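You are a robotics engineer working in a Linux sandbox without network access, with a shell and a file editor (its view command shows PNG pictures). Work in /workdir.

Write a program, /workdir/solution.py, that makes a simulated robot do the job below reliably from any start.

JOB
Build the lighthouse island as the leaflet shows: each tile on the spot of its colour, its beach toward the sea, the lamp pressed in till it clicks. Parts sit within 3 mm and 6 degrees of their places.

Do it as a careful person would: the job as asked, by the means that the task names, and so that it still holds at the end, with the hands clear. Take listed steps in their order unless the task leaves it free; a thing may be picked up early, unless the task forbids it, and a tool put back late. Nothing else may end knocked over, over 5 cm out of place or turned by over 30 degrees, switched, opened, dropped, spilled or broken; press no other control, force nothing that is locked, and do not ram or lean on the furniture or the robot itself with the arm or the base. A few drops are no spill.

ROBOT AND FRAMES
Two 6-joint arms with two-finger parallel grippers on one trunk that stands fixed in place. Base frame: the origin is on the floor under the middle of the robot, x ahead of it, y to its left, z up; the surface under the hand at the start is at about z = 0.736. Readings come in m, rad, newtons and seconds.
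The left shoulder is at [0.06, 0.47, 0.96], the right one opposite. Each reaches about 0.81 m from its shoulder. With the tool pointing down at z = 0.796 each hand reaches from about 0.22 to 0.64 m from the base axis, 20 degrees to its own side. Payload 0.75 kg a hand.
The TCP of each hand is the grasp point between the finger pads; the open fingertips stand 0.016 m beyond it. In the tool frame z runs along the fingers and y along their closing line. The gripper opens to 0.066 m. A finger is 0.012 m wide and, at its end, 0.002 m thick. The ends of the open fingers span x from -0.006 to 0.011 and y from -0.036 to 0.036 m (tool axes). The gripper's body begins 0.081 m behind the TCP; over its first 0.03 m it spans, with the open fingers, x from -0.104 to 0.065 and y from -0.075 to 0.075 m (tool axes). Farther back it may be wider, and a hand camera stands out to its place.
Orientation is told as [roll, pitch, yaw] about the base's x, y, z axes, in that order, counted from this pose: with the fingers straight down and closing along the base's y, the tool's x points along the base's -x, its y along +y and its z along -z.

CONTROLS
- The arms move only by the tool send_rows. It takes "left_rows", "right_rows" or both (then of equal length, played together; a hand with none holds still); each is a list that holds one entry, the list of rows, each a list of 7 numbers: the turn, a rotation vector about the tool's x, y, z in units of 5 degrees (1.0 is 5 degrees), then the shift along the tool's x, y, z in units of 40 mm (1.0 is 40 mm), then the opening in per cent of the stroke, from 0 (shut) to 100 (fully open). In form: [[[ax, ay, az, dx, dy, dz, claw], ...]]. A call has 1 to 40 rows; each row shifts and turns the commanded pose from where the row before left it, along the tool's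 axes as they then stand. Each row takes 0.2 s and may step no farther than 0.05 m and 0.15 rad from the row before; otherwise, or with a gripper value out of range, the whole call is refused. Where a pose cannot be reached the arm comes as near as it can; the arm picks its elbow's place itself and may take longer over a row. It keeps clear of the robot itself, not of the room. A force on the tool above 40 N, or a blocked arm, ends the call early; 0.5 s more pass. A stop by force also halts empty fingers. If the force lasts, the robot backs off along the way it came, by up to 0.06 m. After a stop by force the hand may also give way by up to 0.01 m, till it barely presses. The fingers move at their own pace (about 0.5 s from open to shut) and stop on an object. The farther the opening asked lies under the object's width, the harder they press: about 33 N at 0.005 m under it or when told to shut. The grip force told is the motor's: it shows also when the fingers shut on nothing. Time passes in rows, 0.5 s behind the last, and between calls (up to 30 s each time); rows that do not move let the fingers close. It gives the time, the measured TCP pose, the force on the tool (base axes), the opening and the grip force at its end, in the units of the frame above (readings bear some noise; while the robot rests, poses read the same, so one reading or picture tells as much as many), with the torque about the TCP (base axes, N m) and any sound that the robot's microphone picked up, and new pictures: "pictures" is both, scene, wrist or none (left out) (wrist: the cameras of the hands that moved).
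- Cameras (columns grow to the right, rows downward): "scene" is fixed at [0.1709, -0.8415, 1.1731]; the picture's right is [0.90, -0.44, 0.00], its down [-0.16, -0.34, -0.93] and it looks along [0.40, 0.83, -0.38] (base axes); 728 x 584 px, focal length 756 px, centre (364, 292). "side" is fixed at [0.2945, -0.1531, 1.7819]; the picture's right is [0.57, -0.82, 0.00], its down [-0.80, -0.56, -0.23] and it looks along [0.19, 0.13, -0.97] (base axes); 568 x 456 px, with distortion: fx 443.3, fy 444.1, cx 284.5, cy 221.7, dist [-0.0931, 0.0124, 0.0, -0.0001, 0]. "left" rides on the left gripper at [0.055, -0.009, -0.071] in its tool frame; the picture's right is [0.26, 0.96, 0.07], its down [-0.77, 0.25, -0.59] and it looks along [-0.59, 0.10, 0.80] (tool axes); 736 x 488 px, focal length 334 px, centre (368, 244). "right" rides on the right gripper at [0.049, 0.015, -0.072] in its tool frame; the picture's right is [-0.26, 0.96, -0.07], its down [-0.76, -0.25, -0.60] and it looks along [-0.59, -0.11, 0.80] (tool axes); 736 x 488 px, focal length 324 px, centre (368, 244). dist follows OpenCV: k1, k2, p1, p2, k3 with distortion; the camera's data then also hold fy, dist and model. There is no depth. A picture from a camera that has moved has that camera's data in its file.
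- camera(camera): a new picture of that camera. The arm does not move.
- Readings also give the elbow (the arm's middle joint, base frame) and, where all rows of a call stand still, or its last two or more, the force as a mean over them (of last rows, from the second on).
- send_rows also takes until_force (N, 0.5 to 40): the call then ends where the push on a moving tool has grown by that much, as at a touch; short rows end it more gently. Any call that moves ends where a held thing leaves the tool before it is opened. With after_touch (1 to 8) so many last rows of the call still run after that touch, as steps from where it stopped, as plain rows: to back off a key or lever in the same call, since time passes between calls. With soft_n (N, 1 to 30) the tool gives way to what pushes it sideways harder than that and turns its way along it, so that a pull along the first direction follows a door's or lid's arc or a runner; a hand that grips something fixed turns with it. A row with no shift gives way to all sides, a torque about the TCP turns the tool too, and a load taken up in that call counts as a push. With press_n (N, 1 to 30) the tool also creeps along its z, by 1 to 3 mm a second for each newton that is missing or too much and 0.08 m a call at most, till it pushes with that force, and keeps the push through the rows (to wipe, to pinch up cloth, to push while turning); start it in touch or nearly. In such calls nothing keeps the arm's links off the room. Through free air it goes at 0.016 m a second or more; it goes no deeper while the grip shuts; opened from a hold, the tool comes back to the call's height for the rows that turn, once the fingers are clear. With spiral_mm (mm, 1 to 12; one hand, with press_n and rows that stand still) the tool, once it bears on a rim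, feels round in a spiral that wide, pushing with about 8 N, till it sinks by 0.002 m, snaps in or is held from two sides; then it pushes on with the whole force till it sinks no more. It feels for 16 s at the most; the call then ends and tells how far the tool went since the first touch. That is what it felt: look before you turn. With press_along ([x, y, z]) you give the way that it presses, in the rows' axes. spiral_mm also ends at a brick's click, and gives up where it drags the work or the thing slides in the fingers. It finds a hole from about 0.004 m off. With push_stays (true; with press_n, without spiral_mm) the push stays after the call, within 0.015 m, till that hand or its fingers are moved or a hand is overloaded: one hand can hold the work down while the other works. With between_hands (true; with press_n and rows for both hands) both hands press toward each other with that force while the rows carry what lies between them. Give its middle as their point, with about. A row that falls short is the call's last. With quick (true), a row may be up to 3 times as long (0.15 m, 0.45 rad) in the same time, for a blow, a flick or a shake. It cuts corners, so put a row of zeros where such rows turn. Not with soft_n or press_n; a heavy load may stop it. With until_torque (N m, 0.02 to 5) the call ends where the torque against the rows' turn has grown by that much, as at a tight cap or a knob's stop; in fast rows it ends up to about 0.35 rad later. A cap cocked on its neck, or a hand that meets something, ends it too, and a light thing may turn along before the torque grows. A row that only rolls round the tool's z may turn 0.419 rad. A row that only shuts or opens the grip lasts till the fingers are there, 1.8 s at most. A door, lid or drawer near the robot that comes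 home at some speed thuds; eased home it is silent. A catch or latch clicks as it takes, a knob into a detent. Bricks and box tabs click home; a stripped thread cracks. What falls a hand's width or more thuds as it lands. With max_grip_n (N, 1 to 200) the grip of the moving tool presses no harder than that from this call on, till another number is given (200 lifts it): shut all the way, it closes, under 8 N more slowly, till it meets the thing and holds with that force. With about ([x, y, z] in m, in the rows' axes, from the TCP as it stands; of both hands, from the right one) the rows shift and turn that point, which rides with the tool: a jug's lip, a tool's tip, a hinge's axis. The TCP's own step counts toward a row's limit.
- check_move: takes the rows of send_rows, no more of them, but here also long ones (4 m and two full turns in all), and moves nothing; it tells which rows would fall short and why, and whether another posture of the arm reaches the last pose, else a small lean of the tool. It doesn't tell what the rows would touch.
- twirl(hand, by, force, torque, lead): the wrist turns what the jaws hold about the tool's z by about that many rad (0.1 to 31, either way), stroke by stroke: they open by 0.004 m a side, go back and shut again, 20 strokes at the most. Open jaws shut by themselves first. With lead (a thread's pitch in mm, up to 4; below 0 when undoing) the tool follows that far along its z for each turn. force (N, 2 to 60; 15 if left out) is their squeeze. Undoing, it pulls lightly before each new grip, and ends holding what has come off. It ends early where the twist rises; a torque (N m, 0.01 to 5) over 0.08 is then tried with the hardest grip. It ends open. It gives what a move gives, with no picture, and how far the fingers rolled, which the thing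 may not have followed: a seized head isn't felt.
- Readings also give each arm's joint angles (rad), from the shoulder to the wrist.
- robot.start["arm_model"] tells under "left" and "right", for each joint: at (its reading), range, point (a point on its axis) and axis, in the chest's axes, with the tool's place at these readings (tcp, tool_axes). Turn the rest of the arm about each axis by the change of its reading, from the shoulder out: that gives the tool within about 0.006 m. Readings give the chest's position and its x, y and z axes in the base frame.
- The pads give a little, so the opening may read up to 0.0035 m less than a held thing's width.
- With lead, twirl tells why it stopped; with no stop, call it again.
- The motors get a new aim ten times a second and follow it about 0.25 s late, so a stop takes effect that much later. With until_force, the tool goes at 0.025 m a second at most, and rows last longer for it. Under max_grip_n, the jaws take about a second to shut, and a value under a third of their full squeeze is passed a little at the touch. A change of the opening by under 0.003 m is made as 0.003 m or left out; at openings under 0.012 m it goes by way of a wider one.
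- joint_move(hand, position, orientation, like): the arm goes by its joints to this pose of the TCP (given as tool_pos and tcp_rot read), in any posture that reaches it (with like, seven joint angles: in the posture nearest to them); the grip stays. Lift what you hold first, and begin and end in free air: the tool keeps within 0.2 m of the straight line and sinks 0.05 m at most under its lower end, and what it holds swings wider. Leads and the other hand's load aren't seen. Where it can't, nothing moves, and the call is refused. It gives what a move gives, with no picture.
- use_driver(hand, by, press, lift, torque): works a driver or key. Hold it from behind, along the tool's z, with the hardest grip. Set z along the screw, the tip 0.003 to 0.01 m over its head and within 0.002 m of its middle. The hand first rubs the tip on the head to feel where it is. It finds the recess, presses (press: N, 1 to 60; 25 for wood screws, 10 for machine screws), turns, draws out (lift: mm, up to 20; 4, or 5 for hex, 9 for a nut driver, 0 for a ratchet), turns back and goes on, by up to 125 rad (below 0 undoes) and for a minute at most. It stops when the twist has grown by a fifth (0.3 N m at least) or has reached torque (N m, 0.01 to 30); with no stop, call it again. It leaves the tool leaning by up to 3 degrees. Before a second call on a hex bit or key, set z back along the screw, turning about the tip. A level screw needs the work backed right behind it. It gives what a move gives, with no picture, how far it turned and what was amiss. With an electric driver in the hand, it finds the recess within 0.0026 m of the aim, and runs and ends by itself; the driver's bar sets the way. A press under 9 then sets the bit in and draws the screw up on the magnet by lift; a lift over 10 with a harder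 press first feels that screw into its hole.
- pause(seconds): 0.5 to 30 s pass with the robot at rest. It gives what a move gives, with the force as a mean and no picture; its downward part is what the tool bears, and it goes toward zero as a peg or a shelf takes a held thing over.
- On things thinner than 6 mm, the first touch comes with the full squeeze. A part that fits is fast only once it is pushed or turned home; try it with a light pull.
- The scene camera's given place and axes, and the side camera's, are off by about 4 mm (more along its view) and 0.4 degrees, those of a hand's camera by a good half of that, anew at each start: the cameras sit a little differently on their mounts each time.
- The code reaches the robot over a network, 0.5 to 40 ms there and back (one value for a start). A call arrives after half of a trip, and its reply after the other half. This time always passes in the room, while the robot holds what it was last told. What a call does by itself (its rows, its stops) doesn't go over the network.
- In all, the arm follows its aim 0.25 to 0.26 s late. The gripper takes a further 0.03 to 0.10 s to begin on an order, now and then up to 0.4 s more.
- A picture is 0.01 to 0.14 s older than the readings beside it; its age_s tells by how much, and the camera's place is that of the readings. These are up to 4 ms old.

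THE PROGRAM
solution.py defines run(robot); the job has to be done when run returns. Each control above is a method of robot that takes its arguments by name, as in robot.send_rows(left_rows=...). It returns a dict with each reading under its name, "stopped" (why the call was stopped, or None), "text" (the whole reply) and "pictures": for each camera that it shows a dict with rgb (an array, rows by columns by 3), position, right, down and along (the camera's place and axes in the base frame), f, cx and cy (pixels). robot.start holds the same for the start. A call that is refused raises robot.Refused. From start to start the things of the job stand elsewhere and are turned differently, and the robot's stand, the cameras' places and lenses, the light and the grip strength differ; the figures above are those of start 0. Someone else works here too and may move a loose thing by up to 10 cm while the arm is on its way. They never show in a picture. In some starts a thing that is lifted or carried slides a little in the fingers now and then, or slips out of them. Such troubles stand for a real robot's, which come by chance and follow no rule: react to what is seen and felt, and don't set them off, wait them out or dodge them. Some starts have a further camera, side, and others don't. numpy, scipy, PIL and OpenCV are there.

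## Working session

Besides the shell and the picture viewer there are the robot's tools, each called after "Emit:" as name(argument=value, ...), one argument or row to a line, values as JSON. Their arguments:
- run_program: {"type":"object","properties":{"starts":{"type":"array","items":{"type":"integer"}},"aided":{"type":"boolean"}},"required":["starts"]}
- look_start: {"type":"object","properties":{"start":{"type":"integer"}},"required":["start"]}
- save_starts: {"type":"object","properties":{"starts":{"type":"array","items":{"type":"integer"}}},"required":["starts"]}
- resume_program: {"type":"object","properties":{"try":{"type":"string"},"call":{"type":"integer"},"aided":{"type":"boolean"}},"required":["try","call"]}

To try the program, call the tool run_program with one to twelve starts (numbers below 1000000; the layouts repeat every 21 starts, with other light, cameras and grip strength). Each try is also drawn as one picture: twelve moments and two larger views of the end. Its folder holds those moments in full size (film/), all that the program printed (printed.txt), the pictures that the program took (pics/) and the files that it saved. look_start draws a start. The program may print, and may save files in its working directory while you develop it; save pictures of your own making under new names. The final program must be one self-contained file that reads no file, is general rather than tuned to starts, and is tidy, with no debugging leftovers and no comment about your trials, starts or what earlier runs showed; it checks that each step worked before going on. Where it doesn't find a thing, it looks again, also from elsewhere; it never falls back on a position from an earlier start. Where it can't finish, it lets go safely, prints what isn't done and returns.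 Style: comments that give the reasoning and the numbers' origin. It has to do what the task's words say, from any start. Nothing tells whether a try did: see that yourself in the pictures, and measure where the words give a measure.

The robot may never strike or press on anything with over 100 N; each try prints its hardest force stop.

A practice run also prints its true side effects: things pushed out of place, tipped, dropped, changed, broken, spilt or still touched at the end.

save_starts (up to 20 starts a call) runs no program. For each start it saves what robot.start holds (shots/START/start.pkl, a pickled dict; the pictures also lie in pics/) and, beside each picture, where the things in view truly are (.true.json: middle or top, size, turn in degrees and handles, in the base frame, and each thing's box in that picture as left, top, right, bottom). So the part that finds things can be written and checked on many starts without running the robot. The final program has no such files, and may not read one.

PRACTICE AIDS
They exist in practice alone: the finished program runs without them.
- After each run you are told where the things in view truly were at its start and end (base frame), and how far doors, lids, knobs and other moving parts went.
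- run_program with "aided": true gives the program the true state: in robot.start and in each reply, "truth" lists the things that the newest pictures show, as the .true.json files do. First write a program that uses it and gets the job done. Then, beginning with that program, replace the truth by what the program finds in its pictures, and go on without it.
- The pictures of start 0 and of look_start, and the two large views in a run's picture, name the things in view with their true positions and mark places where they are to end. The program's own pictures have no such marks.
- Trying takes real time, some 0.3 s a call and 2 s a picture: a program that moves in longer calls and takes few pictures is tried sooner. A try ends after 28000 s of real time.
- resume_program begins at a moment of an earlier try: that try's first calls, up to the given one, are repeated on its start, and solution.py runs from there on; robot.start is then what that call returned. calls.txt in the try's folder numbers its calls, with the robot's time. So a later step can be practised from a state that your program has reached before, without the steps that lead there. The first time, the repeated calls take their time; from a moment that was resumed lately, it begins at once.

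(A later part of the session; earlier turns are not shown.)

View /workdir/tmp/a.png

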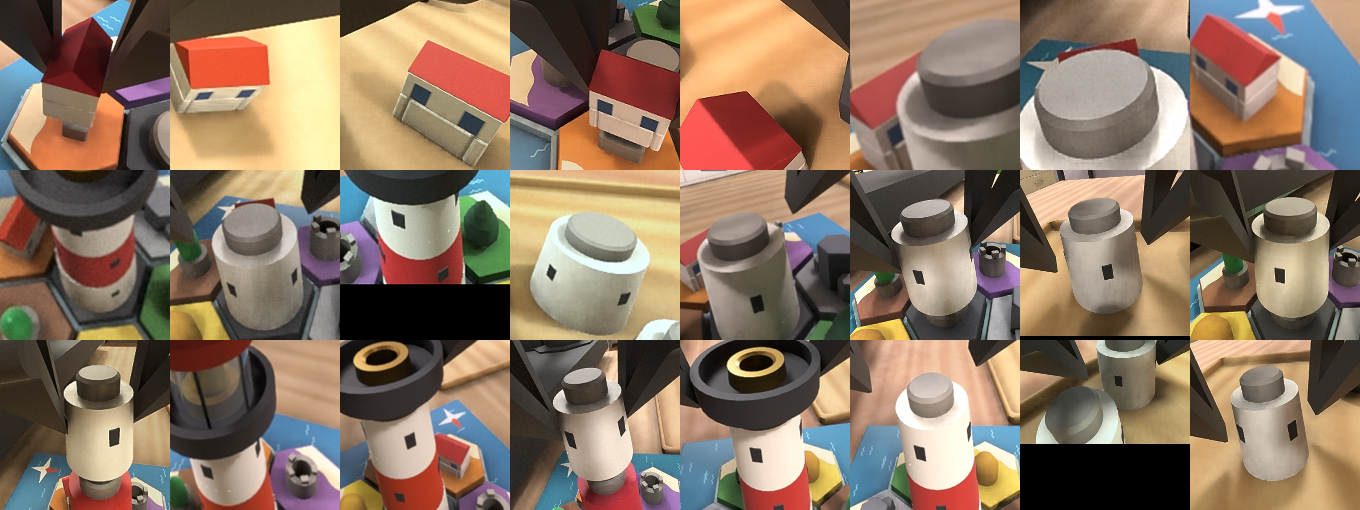

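```bash
cd /workdir && ls src && wc -l src/[1-7]*.py && cat mk.sh && cat src/10*.py src/20*.py
```

```text
10_geometry.py
20_models.py
30_vision.py
40_arm.py
50_survey.py
60_bench.py
70_job.py
x1.py
x2.py
x3.py
x4.py
x5.py
  118 src/10_geometry.py
  181 src/20_models.py
  295 src/30_vision.py
  265 src/40_arm.py
  174 src/50_survey.py
  289 src/60_bench.py
  400 src/70_job.py
 1722 total
cd /workdir; cat src/[1-7]*.py > lib.py; if [ "$1" = final ]; then cp lib.py solution.py; else cat lib.py src/x2.py $1 > solution.py; fi; python -c "import solution"
"""Builds the lighthouse island of the leaflet with two soft arms.

The arms' readings are degrees off and their joints stick, while the parts fit to a
millimetre.  So every part has a small 3-D model that is laid over the edges in the hand
cameras' pictures, and a held part and its seat are measured in one and the same picture.

1. Each arm learns its own errors by looking at the board, and finds the parts in its tray.
2. The board is drawn nearer, to where both hands can work on it from above.
3. The parts are set in the leaflet's order, and each is checked before the next is fetched.

Lengths are in metres and angles in radians, except in the models (mm and degrees).
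"""
from collections import namedtuple
from contextlib import suppress
from copy import copy
from functools import cached_property
from itertools import product

import cv2
import numpy as np
from numpy.linalg import inv, norm
from scipy.optimize import least_squares, linear_sum_assignment
from scipy.spatial.transform import Rotation

MM = 0.001
DEG = np.pi / 180
UP = np.array([0.0, 0.0, 1.0])
DOWN = np.diag([-1.0, 1.0, -1.0])  # the tool's axes at roll = pitch = yaw = 0


class Setback(Exception):
    """A step did not work out; it may be tried again after a new look."""


# ---------------------------------------------------------------------------- geometry

def rx(a):
    c, s = np.cos(a), np.sin(a)
    return np.array([[1, 0, 0], [0, c, -s], [0, s, c]])


def ry(a):
    c, s = np.cos(a), np.sin(a)
    return np.array([[c, 0, s], [0, 1, 0], [-s, 0, c]])


def rz(a):
    c, s = np.cos(a), np.sin(a)
    return np.array([[c, -s, 0], [s, c, 0], [0, 0, 1]])


def turn(vector):
    return Rotation.from_rotvec(vector).as_matrix()


def frame(at=(0, 0, 0), axes=None):
    """A pose as a 4 x 4 matrix."""
    pose = np.eye(4)
    pose[:3, 3] = at
    if axes is not None:
        pose[:3, :3] = axes
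    return pose


def about(pivot, axes, shift=0.0):
    """The motion that turns about a point and then shifts."""
    return frame(pivot - axes @ pivot + shift, axes)


def raised(pose, height):
    return frame(UP * height) @ pose


def spun(pose, angle):
    """The pose turned about its own z axis."""
    return pose @ frame(axes=rz(angle))


def apply(pose, points):
    return points @ pose[:3, :3].T + pose[:3, 3]


def unit(vectors):
    return vectors / (norm(vectors, axis=-1, keepdims=True) + 1e-12)


def heading(angle):
    return np.array([np.cos(angle), np.sin(angle), 0.0])


def bearing(vector):
    return np.arctan2(vector[1], vector[0])


def wrap(angle, period=2 * np.pi):
    return (angle + period / 2) % period - period / 2


def yaw_of(pose):
    return np.arctan2(pose[1, 0] - pose[0, 1], pose[0, 0] + pose[1, 1])


def tilt_of(pose):
    return np.arccos(np.clip(pose[2, 2], -1, 1))


def shortest_turn(a, b):
    """The rotation vector that brings the direction a onto the direction b."""
    axis = np.cross(a, b)
    return unit(axis) * np.arctan2(norm(axis), a @ b)


def flat_grid(reach, step):
    """Level offsets that fill a square."""
    line = step * np.arange(-round(reach / step), round(reach / step) + 1)
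    return np.stack(np.meshgrid(line, line, [0.0]), -1).reshape(-1, 3)


# ------------------------------------------------------------------------------ models
# A mesh is a list of (convex polygon, paint).  The sizes are those of the kit at its nominal
# scale, measured in close-up pictures; the scale of the kit at hand is measured anew.

PAINT = {  # RGB of a face that looks up; mostly just the step from one paint to the next counts
    'wood': (213, 179, 127), 'sea': (87, 143, 175), 'rib': (190, 212, 217),
    'white': (240, 236, 226), 'rock': (94, 93, 95), 'forest': (101, 157, 89),
    'crag': (170, 171, 171), 'heath': (164, 123, 177), 'garden': (230, 160, 90),
    'harbour': (164, 123, 91), 'field': (235, 220, 105), 'sand': (239, 238, 222),
    'stone': (194, 186, 172), 'hay': (225, 184, 75), 'pine': (68, 105, 75),
    'slate': (135, 138, 144), 'red': (218, 84, 72), 'beacon': (85, 200, 120),
    'black': (80, 77, 75), 'brass': (205, 175, 100), 'finger': (50, 48, 45),
    'frost': (169, 158, 132), 'glass': (169, 158, 132),
    'lamp': (370, 325, 122)}  # brighter than a camera can show
SIDE_LIGHT = np.array([0.62, 0.57, 0.52])  # upright faces get less light, tinted by the table
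SHORE = ('forest', 'crag', 'heath', 'garden', 'harbour', 'field')
TOWER = ('wide', 'red', 'slim', 'gallery', 'lamp', 'lantern', 'roof')
SEA_HALF, SEA_TOP, RIB_TOP, PITCH = (110, 105), 12.0, 18.9, 56.35
CELL_ANGLES = np.arange(30, 360, 60) * DEG
TILE_TOP = 14.0
INLAND = 4.0  # what stands on a shore tile is set back from the beach, which faces its -y
# Cross-sections of a finger in the tool's frame: z, the span in x, and in y from the pad on.
FINGER = np.array([(-55, -20, 24, 3.5, 30), (-38, -14, 21, 3, 29), (-22, -8.9, 16.6, 0, 17.1),
                   (15.8, -1.3, 8.8, 0, 1.3)])


def lathe(profile, paint, sides=32, at=(0, 0)):
    """A profile of (radius, height), listed upward on the outside, turned round the z axis."""
    a = np.arange(sides + 1) * 2 * np.pi / sides
    swell = 1 if sides < 16 else 1 + (np.pi / sides) ** 2 / 3  # keeps a circle's mean radius
    rings = [np.c_[at[0] + swell * r * np.cos(a), at[1] + swell * r * np.sin(a), z + 0 * a]
             for r, z in profile]
    mesh = []
    for (r0, _), (r1, _), low, high in zip(profile, profile[1:], rings, rings[1:]):
        for i in range(sides):
            corners = np.array([low[i], low[i + 1], high[i + 1], high[i]])
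            mesh.append((corners[[True, r0 > 0, r1 > 0, True]], paint))
    return mesh


def loft(rings, paint, caps=True):
    """A skin over rings of corners."""
    rings = np.array(rings, float)
    faces = [np.array([low[i - 1], low[i], high[i], high[i - 1]])
             for low, high in zip(rings, rings[1:]) for i in range(len(low))]
    return [(face, paint) for face in faces + ([rings[0][::-1], rings[-1]] if caps else [])]


def block(x, y, bottom, top, paint, at_y=0.0):
    return loft([[(-x, at_y - y, z), (x, at_y - y, z), (x, at_y + y, z), (-x, at_y + y, z)]
                 for z in (bottom, top)], paint)


def copies(mesh, angles, at_y=0.0):
    return [(face @ rz(a * DEG).T + (0, at_y, 0), paint) for a in angles for face, paint in mesh]


def board_mesh(spots):
    """The sea with its honeycomb of ribs; spots names the paints in the six outer cells."""
    corner, rib = 1 / np.cos(30 * DEG), 1.4
    outer, inner = corner * PITCH / 2, corner * (PITCH / 2 - rib)
    mesh = block(*SEA_HALF, 0, SEA_TOP, 'sea')
    for paint, at in zip(['rock', *spots], [(0, 0)] + [PITCH * heading(a) for a in CELL_ANGLES]):
        mesh += lathe([(13.1, SEA_TOP + 0.1), (0, SEA_TOP + 0.1)], paint, 24, at)
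        mesh += lathe([(15.15, SEA_TOP + 0.05), (0, SEA_TOP + 0.05)], 'white', 24, at)
        mesh += lathe([(outer, RIB_TOP), (inner, RIB_TOP), (inner, SEA_TOP)], 'rib', 6, at)
    coast = [(PITCH * heading(a) + outer * heading(a + b * DEG), rib * corner * heading(a + c * DEG))
             for a in CELL_ANGLES for b, c in ((-90, -30), (-30, -30), (30, 30))]
    return mesh + loft([[point + far * out + z * UP for point, out in coast]
                        for far, z in ((1, SEA_TOP), (1, RIB_TOP), (0, RIB_TOP))], 'rib', False)


def slab(paint, bevel=0.0):
    edge = [(30 - bevel, 0), (30, bevel), (30, TILE_TOP - bevel), (30 - 1.15 * bevel, TILE_TOP)]
    return lathe([(0, 0), *(edge if bevel else edge[1:3]), (0, TILE_TOP)], paint, 6)


def shore_tile(paint, *features):
    wave = [(21.2 * t, 1.15 * np.sin(2 * np.pi * t) - 12.5) for t in np.linspace(1, -1, 17)]
    beach = np.array([(x, y, TILE_TOP + 0.3) for x, y in [(-14.45, -25), (14.45, -25), *wave]])
    return sum(features, slab(paint, 0.8) + [(beach, 'sand')])


def inland(profile, paint, sides=24):
    return lathe(profile, paint, sides, (0, INLAND))


def peg(radius, foot):
    return lathe([(radius, foot), (radius, foot + 8), (radius - 1.5, foot + 9.5), (0, foot + 9.5)],
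                 'stone')


def storey(paint, below, above, height, peg_radius):
    wall = lathe([(0, 0), (below, 0), (above, height), (peg_radius, height)], paint)
    return wall + peg(peg_radius, height)


def lantern_mesh():
    return (lathe([(15.4, 0), (15.4, 32)], 'glass') + lathe([(15.4, 32), (12.4, 32)], 'frost')
            + copies(block(0.6, 0.1, 0.5, 31.5, 'black', 15.5), range(30, 360, 60)))


def finger_rings(opening, spare=0.0):
    """The corners of both fingers' cross-sections, in the tool's frame."""
    rings = np.array([[(x, y + opening / MM / 2, z + 0.6 * spare) for x, y in (
        (least - spare, inner - 0.6 * spare), (most + spare, inner - 0.6 * spare),
        (most + spare, outer + spare), (least - spare, outer + spare))]
        for z, least, most, inner, outer in FINGER])
    return rings, rings[:, ::-1] * [1, -1, 1]


def finger_mesh(opening):
    return [face for rings in finger_rings(opening) for face in loft(rings, 'finger')]


def round_grip(width, step=10, first=0):
    return {azimuth: width for azimuth in range(first, 360, step)}


def box_grip(along_x, along_y):
    return {0: along_y, 90: along_x, 180: along_y, 270: along_x}


# period: the turn after which the part looks the same (0: round).
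# nip: where the fingertips end on it.  widths: its width between the fingers, by the way in
# which the hand faces.  base, seat: what it goes on, and where.  depth: how far it slides in.
Kind = namedtuple('Kind', 'label mesh period nip widths base seat depth')


def shore_kind(name, nip, widths, *features):
    return Kind(name + ' tile', shore_tile(name, *features), 360, (0, INLAND, nip), widths,
                'board', None, RIB_TOP - SEA_TOP)


KINDS = {
    'rock': Kind('rock tile', slab('rock', 0.8) + peg(16, TILE_TOP), 60, (0, 0, 15.5),
                 round_grip(32), 'board', (0, 0, SEA_TOP), RIB_TOP - SEA_TOP),
    'forest': shore_kind('forest', 18, round_grip(21.3, 30, 15), inland(
        [(4, 14), (4, 18), (10.7, 18), (10.7, 28), (6.3, 34), (9, 34), (3.7, 42), (6, 42), (0, 52.4)],
        'pine', 12)),
    'crag': shore_kind('crag', 28.5, round_grip(19, 60),
                       inland([(11, 14), (11, 39.6), (0, 39.6)], 'slate', 6),
                       lathe([(5, 14), (5, 26.5), (0, 26.5)], 'slate', 6, (-13, 7)),
                       lathe([(5, 14), (5, 21.5), (0, 21.5)], 'slate', 6, (13, 7))),
    'heath': shore_kind('heath', 19, round_grip(22), inland([(11, 14), (11, 34), (7, 34)], 'stone'),
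                        inland([(7, 34), (0, 20)], 'black'),
                        copies(block(2.4, 1.8, 34, 39, 'stone', 8.8), (-90, -18, 54, 126), INLAND)),
    'garden': shore_kind('garden', 16, box_grip(20, 12), block(9.9, 5.8, 14, 24.8, 'stone', INLAND)),
    'harbour': shore_kind('harbour', 16.5, round_grip(20),
                          inland([(10, 14), (10, 27), (5.6, 27), (4.4, 25.8)], 'stone'),
                          inland([(4.4, 25.8), (0, 15)], 'black')),
    'field': shore_kind('field', 17, round_grip(21), inland(
        [(10.5, 14), (10.5, 28), (7.3, 34.3), (4.2, 37.2), (0, 39)], 'hay')),
    'beacon': Kind('beacon', lathe([(0, 0), (4, 0), (4, 13)], 'black', 16)
                   + lathe([(4, 13), (7, 13), (7, 30), (1, 40), (0, 40)], 'beacon', 16),
                   0, (0, 0, 17.5), round_grip(14), 'harbour', (0, INLAND, TILE_TOP), 13),
    'cottage': Kind('cottage', block(13.9, 10.2, 0, 22, 'white') + loft(
        [[(x, -10.5, 22), (x, 10.5, 22), (x, 0, 32)] for x in (-14.5, 14.5)], 'red'),
                    180, (0, 0, 9), box_grip(28, 20), 'garden', (0, INLAND, TILE_TOP), 11),
    'wide': Kind('wide storey', storey('white', 23, 20.5, 45, 14), 0, (0, 0, 24), round_grip(44),
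                 'rock', (0, 0, TILE_TOP), 9.5),
    'red': Kind('red storey', storey('red', 20.5, 18, 42, 12), 0, (0, 0, 22), round_grip(39),
                'wide', (0, 0, 45), 9.5),
    'slim': Kind('slim storey', storey('white', 18, 16, 38, 10), 0, (0, 0, 20), round_grip(34),
                 'red', (0, 0, 42), 9.5),
    'gallery': Kind('gallery', lathe(
        [(0, 0), (16, 0), (16, 11), (25, 11), (25, 23), (22, 23), (22, 15), (0, 15)], 'black')
                    + lathe([(11.2, 15), (11.2, 22), (8, 22), (6.8, 20.8), (6.8, 15)], 'brass'),
                    0, (0, 0, 10), round_grip(50), 'slim', (0, 0, 38), 9.5),
    'lamp': Kind('lamp', lathe([(0, 0), (5.7, 0), (6.5, 0.8), (6.5, 19), (3, 23), (0, 23)], 'lamp', 20),
                 0, (0, 0, 11.5), round_grip(13), 'gallery', (0, 0, 15), 7),
    'lantern': Kind('lantern glass', lantern_mesh(), 60, (0, 0, 15), round_grip(31),
                    'gallery', (0, 0, 15), 7),
    'roof': Kind('roof', lathe([(0, 0), (11, 0), (11, 7), (19, 7), (19, 15), (2.4, 29.6)], 'red')
                 + lathe([(2.4, 29.6), (2.4, 33), (1, 35), (0, 35)], 'black', 16),
                 0, (0, 0, 5), round_grip(38), 'lantern', (0, 0, 25), 7)}

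# The leaflet's steps 2 to 11; within a step the order is free.
STEPS = (('rock',), SHORE, ('beacon', 'cottage'), *((name,) for name in TOWER))
```

```bash
cd /workdir && cat src/40*.py
```

```text
# -------------------------------------------------------------------------------- arms

# Link lengths as robot.start["arm_model"] gives them.
UPPER_ARM, FOREARM, HAND = np.array([0.05955, 0.0, 0.3]), 0.3, 0.1997
FLANGE = np.array([[0.0, 0, 1], [0, 1, 0], [-1, 0, 0]])
STROKE, SPARE = 0.066, 0.012  # to take a part, the fingers open by SPARE more than its width
# Friction and sag make each joint trail its aim.  These leads, for rising and for falling
# angles, are measured ones; each arm refines them as it goes.
LEADS = np.array([[2, -5, 1, 4, 0, 5], [-2, -38, -13, -4, -8, -5]]) * 0.001
STIFFNESS = np.array([155, 230, 430, 50, 95, 25])  # N m a radian, from pressing on a firm top
FAST, SLOW = 0.028, 0.004  # metres a row, on average


def forward(joints):
    """The tool's pose from the shoulder, and each joint's axis and a point on it."""
    axes, at, lines = np.eye(3), np.zeros(3), []
    links = ((2, 0), (1, UPPER_ARM), (1, FOREARM * heading(0)), (0, 0), (1, 0), (0, HAND * heading(0)))
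    for angle, (axis, link) in zip(joints - np.array([0, 0, np.pi / 2, 0, 0, 0]), links):
        lines.append((axes[:, axis], at))
        axes = axes @ (rx, ry, rz)[axis](angle)
        at = at + axes @ (link * np.ones(3))
    return frame(at, axes @ FLANGE), np.array(lines)


def backward(tool):
    """The joint angles for a tool's pose from the shoulder, elbow up and wrist bent down."""
    wrist = tool[:3, 3] - HAND * tool[:3, 2]
    upper, crank = norm(UPPER_ARM), np.arctan2(UPPER_ARM[0], UPPER_ARM[2])
    bend = np.arccos(np.clip((wrist @ wrist - upper ** 2 - FOREARM ** 2) / (2 * upper * FOREARM), -1, 1))
    shoulder = (np.arctan2(norm(wrist[:2]), wrist[2]) - crank
                - np.arctan2(FOREARM * np.sin(bend), upper + FOREARM * np.cos(bend)))
    m = (rz(bearing(wrist)) @ ry(shoulder + bend + crank - np.pi / 2)).T @ tool[:3, :3] @ FLANGE.T
    return np.array([bearing(wrist), shoulder, bend + crank, np.arctan2(m[1, 0], -m[2, 0]),
                     np.arccos(np.clip(m[0, 0], -1, 1)), np.arctan2(m[0, 1], m[0, 2])])


def hand_points(opening):
    """Points on the fingers, the camera and the front of the gripper's body (tool frame)."""
    points = [(x, y, -81) for x in np.linspace(-104, 65, 11) for y in np.linspace(-75, 75, 9)]
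    points += [(x, y, -62) for x in (45, 65) for y in (-25, 0, 25)]
    for z in (15.8, 10, 3, -5, -15, -25, -40, -55):
        least, most, inner, outer = (np.interp(z, FINGER[:, 0], column) for column in FINGER.T[1:])
        points += [(x, side * (opening / MM / 2 + y), z) for side in (1, -1)
                   for x in (least, (least + most) / 2, most) for y in (inner, outer)]
    return np.array(points) * MM


class Arm:
    """One arm with its camera.  Poses going in and out are true ones, as far as is known."""

    def __init__(self, robot, side):
        self.robot, self.side = robot, side
        self.sign = 1 if side == 'left' else -1
        self.mirror = np.array([-self.sign, 1, 1, -self.sign, 1, -self.sign])
        self.root = np.array([0.06, 0.47 * self.sign, 0.96])  # the shoulder, as told
        self.leads = LEADS.copy()
        self.claw, self.clicked = 100.0, False
        self.read(robot.start)
        self.command = self.aim = None  # the pose and joint angles last ordered; set by jump
        camera = robot.start['pictures'][side]
        axes = Rotation.from_matrix(np.array([camera[k] for k in ('right', 'down', 'along')]).T)
        self.bracket = inv(self.as_read(self.joints)) @ frame(camera['position'], axes.as_matrix())
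        self.correct(np.zeros(15))

    # -- what is where

    def correct(self, errors):
        """Takes on errors of the joints' zeros (6), the camera's mount (6) and the shoulder (3)."""
        self.errors, self.offsets = errors, errors[:6]
        self.mount = about(self.bracket[:3, 3], turn(errors[9:12]), errors[6:9]) @ self.bracket
        self.shoulder = self.root + errors[12:15]

    def as_read(self, joints):
        return frame(self.root) @ forward(joints)[0]

    def tool_at(self, joints):
        return frame(self.shoulder) @ forward(joints + self.offsets)[0]

    def joints_for(self, tool):
        return backward(frame(-self.shoulder) @ tool) - self.offsets

    @property
    def tool(self):
        return self.tool_at(self.joints)

    def levers(self, point):
        """How a point that rides with the tool moves with each joint (3 x 6)."""
        axes, centres = forward(self.joints + self.offsets)[1].transpose(1, 0, 2)
        return np.cross(axes, point - self.shoulder - centres).T

    def strain(self, tool):
        """0 for an easy pose, growing toward the joints' limits, and infinite beyond."""
        q = self.joints_for(tool)
        spin = self.course(tool)[5] - q[0]
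        # A straight wrist is a singular one, so its bend counts as a limit too.
        room = np.array([(1.16 - q[1]) * 2, q[2] - 0.5, q[4] - 0.25, 2.05 - q[4],
                         1.3 - abs(q[3]), 2.85 - abs(q[5]), 2.85 - abs(spin)])
        return np.exp(-room / 0.12).sum() if room.min() > 0 else np.inf

    def read(self, reply):
        # The tool's place is told more finely than the joints' angles, so these come from it.
        axes = Rotation.from_euler('xyz', reply[self.side + '_tcp_rot']).as_matrix() @ DOWN
        self.joints = backward(frame(reply[self.side + '_tool_pos'] - self.root, axes))
        self.opening = reply[self.side + '_grip_width']
        self.clicked |= any(sound in str(reply.get('heard')) for sound in ('click', 'snap'))

    def look(self):
        reply = self.send([], pictures='wrist')
        picture = Picture(reply['pictures'][self.side], self.joints, self.opening)
        picture.pose = self.mount
        for rings in finger_rings(self.opening, spare=2.5):
            for section in zip(rings, rings[1:]):
                hull = cv2.convexHull(picture.project(np.vstack(section) * MM).astype(np.int32))
                cv2.fillConvexPoly(picture.free, hull, 0)
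        return self.situate(picture)

    def situate(self, picture):
        picture.pose = self.tool_at(picture.joints) @ self.mount
        return picture

    # -- motion

    def jump(self, tool):
        """Moves by the joints, through free air.  This also makes the ordered pose known."""
        aim = self.joints_for(tool) + self.leads.mean(0)
        command = self.as_read(aim)
        angles = Rotation.from_matrix(command[:3, :3] @ DOWN).as_euler('xyz')
        reply = self.robot.joint_move(hand=self.side, position=command[:3, 3].tolist(),
                                      orientation=angles.tolist(),
                                      like=np.insert(aim * self.mirror, 2, 0).tolist())
        self.aim, self.command = aim, command
        self.take(reply)

    def take(self, reply):
        self.read(reply)
        trouble = reply['stopped'] or next((key for key in reply if 'out of reach' in key), None)
        if trouble:  # the robot then goes on from about where it stands
            self.aim, self.command = self.joints, self.as_read(self.joints)
            raise Setback('the %s arm stopped: %s' % (self.side, trouble))

    def send(self, aims, rest=1, **options):
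        """Runs through joint aims as rows, and rests so that the arm has caught up."""
        rows = []
        for aim in aims:
            goal = self.as_read(aim)
            step = inv(self.command) @ goal
            swing = Rotation.from_matrix(step[:3, :3]).as_rotvec()
            pieces = int(max(norm(step[:3, 3]) / 0.049, norm(swing) / 0.148)) + 1
            for i in range(pieces):
                shift = turn(-swing * i / pieces) @ step[:3, 3] / pieces
                rows.append([*(swing / pieces / (5 * DEG)).tolist(), *(shift / 0.04).tolist(), self.claw])
            self.aim, self.command = aim, goal
        rows += [[0.0] * 6 + [self.claw]] * rest
        for i in range(0, len(rows), 40):
            reply = self.robot.send_rows(**{self.side + '_rows': [rows[i:i + 40]]}, **options)
            self.take(reply)
        return reply

    def grip(self, opening, **options):
        claw = float(min(100 * opening / STROKE, 100))
        if claw != self.claw:
            self.claw = claw
            self.send([], rest=4, **options)  # the fingers may begin 0.5 s late

    def course(self, tool):
        """A pose as wrist x and y, height, lean (2) and yaw.  Ways that are straight in these
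        stay within reach, and turn the hand the way round that its last joint allows."""
        wrist, lean = tool[:3, 3] - HAND * tool[:3, 2], shortest_turn(-UP, tool[:3, 2])
        outward = bearing(wrist - self.shoulder)
        yaw = outward + wrap(yaw_of(turn(-lean) @ tool[:3, :3] @ DOWN) - outward)
        return np.array([wrist[0], wrist[1], tool[2, 3], lean[0], lean[1], yaw])

    def between(self, start, goal, shares):
        a, b = self.course(start), self.course(goal)
        for share in shares:
            x, y, z, lean_x, lean_y, yaw = a + (b - a) * share
            axes = turn([lean_x, lean_y, 0]) @ rz(yaw) @ DOWN
            yield frame((x + HAND * axes[0, 2], y + HAND * axes[1, 2], z), axes)

    def glide(self, *goals, pace=FAST):
        """Moves through poses, each joint's aim leading by as much as that joint trails."""
        start, expected, aims, run = self.tool, self.joints, [self.aim], np.zeros(6)
        for goal in goals:
            swing = norm((self.course(goal) - self.course(start))[3:])
            rows = int(max(norm(goal[:3, 3] - start[:3, 3]) / pace, swing / 0.1)) + 3
            for tool in self.between(start, goal, np.sin(np.linspace(0, np.pi / 2, rows + 1)[1:]) ** 2):
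                joints = self.joints_for(tool)
                change = np.where(abs(joints - expected) > 0.001, joints - expected, 0)
                run = np.where(change * run < 0, 0, run) + change
                expected = expected + change
                aims.append(np.where(run == 0, aims[-1], joints + np.where(run > 0, *self.leads)))
            start = goal
        self.send(aims[1:], rest=2)
        surprise = (self.aim - self.joints - self.leads).clip(-0.01, 0.01)
        self.leads += 0.3 * surprise * np.array([run > 0.015, run < -0.015])

    def nudge(self, change):
        """Turns single joints a little; one that sticks is urged on further each time."""
        fresh, urged = self.joints + change + np.where(change > 0, *self.leads), self.aim + 0.5 * change + 0.001 * np.sign(change)
        self.send([np.where((fresh - urged) * change > 0, fresh, urged)], rest=2)

    def miss(self, goal, point):
        """How far a point of the tool is beside the shoulder's arc through its goal, how high
        over the goal, and by how much the tool has still to yaw."""
        tool = self.tool
        gap, arc = apply(goal, point) - apply(tool, point), self.levers(apply(tool, point))[:, 1]
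        return gap - arc * gap[2] / arc[2], -gap[2], yaw_of(goal @ inv(tool))

    def over(self, goal, point, height):
        """The pose from which the shoulder alone lowers a point of the tool onto its goal."""
        arc = self.levers(apply(goal, point))[:, 1]
        return frame(arc * height / arc[2]) @ goal

    def poise(self, goal, point, heights, tolerance):
        """Brings a point of the tool onto that arc, between two heights over its goal.

        Elbow and wrist stick and then slip by a millimetre or two, so this may take some
        tries.  The shoulder is left alone if it can be: it trails far and unevenly.
        """
        for _ in range(8):
            side, height, yaw = self.miss(goal, point)
            level = heights[0] <= height <= heights[1]
            if norm(side) < tolerance and level and abs(yaw) < 0.8 * DEG:
                return
            if (self.aim - self.joints - self.leads[0])[1] > 0.03:  # that makes about 15 N
                raise Setback('something is in the %s hand\'s way' % self.side)
            tool = self.tool
            levers, change = self.levers(apply(tool, point)), np.zeros(6)
            change[5] = yaw / tool[2, 2] * (abs(yaw) > 0.6 * DEG)
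            wanted = apply(self.over(goal, point, np.mean(heights)), point) - apply(tool, point) - levers @ change
            by_wrist = np.linalg.solve(levers[:, [0, 1, 4]], wanted)
            pitch = (self.joints - self.joints_for(goal))[[1, 2, 4]].sum() + by_wrist[1:].sum()
            helper = 4 if abs(pitch) < 1.3 * DEG else 2
            change[[0, 1, helper]] = np.linalg.solve(levers[:, [0, 1, helper]], wanted)
            outward, across = (side @ rz(self.joints[0]))[:2]
            change[0] *= abs(across) > 0.6 * tolerance
            change[helper] *= abs(outward) > 0.7 * tolerance
            height += levers[2, helper] * change[helper]
            change[1] = (np.mean(heights) - height) / levers[2, 1] * (not heights[0] <= height <= heights[1])
            self.nudge(change)

    def eased(self):
        """Aims in the middle of the joints' friction, where none is about to slip."""
        middle = self.joints + self.leads.mean(0)
        return np.clip(self.aim, middle - 0.002, middle + 0.002)

    def sink(self, point, depth):
        """Lowers a point of the tool by the shoulder alone; the other joints stay stuck."""
        aim = self.eased()
        aim[1] = (max(self.aim[1], self.joints[1] + self.leads[0, 1])
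                  - depth / self.levers(apply(self.tool, point))[2, 1])
        self.send([(self.aim + aim) / 2, aim], rest=2)

    def press(self, point, newtons, sideways=0.0, home=None):
        """Bears down with a point of the tool, from the joint angles home if given.

        The joints yield unequally, so an aim straight below would push a tower over.  Each is
        wound up by just its share of the force instead.
        """
        torques = self.levers(apply(self.tool, point)).T @ (sideways - newtons * UP)
        friction = (self.leads[0] - self.leads[1]) / 2 * [0, 1, 0, 0, 0, 0]
        aim = (self.joints if home is None else home) + self.leads.mean(0) + friction + torques / STIFFNESS
        self.send([(self.aim + aim) / 2, aim], rest=2)
```

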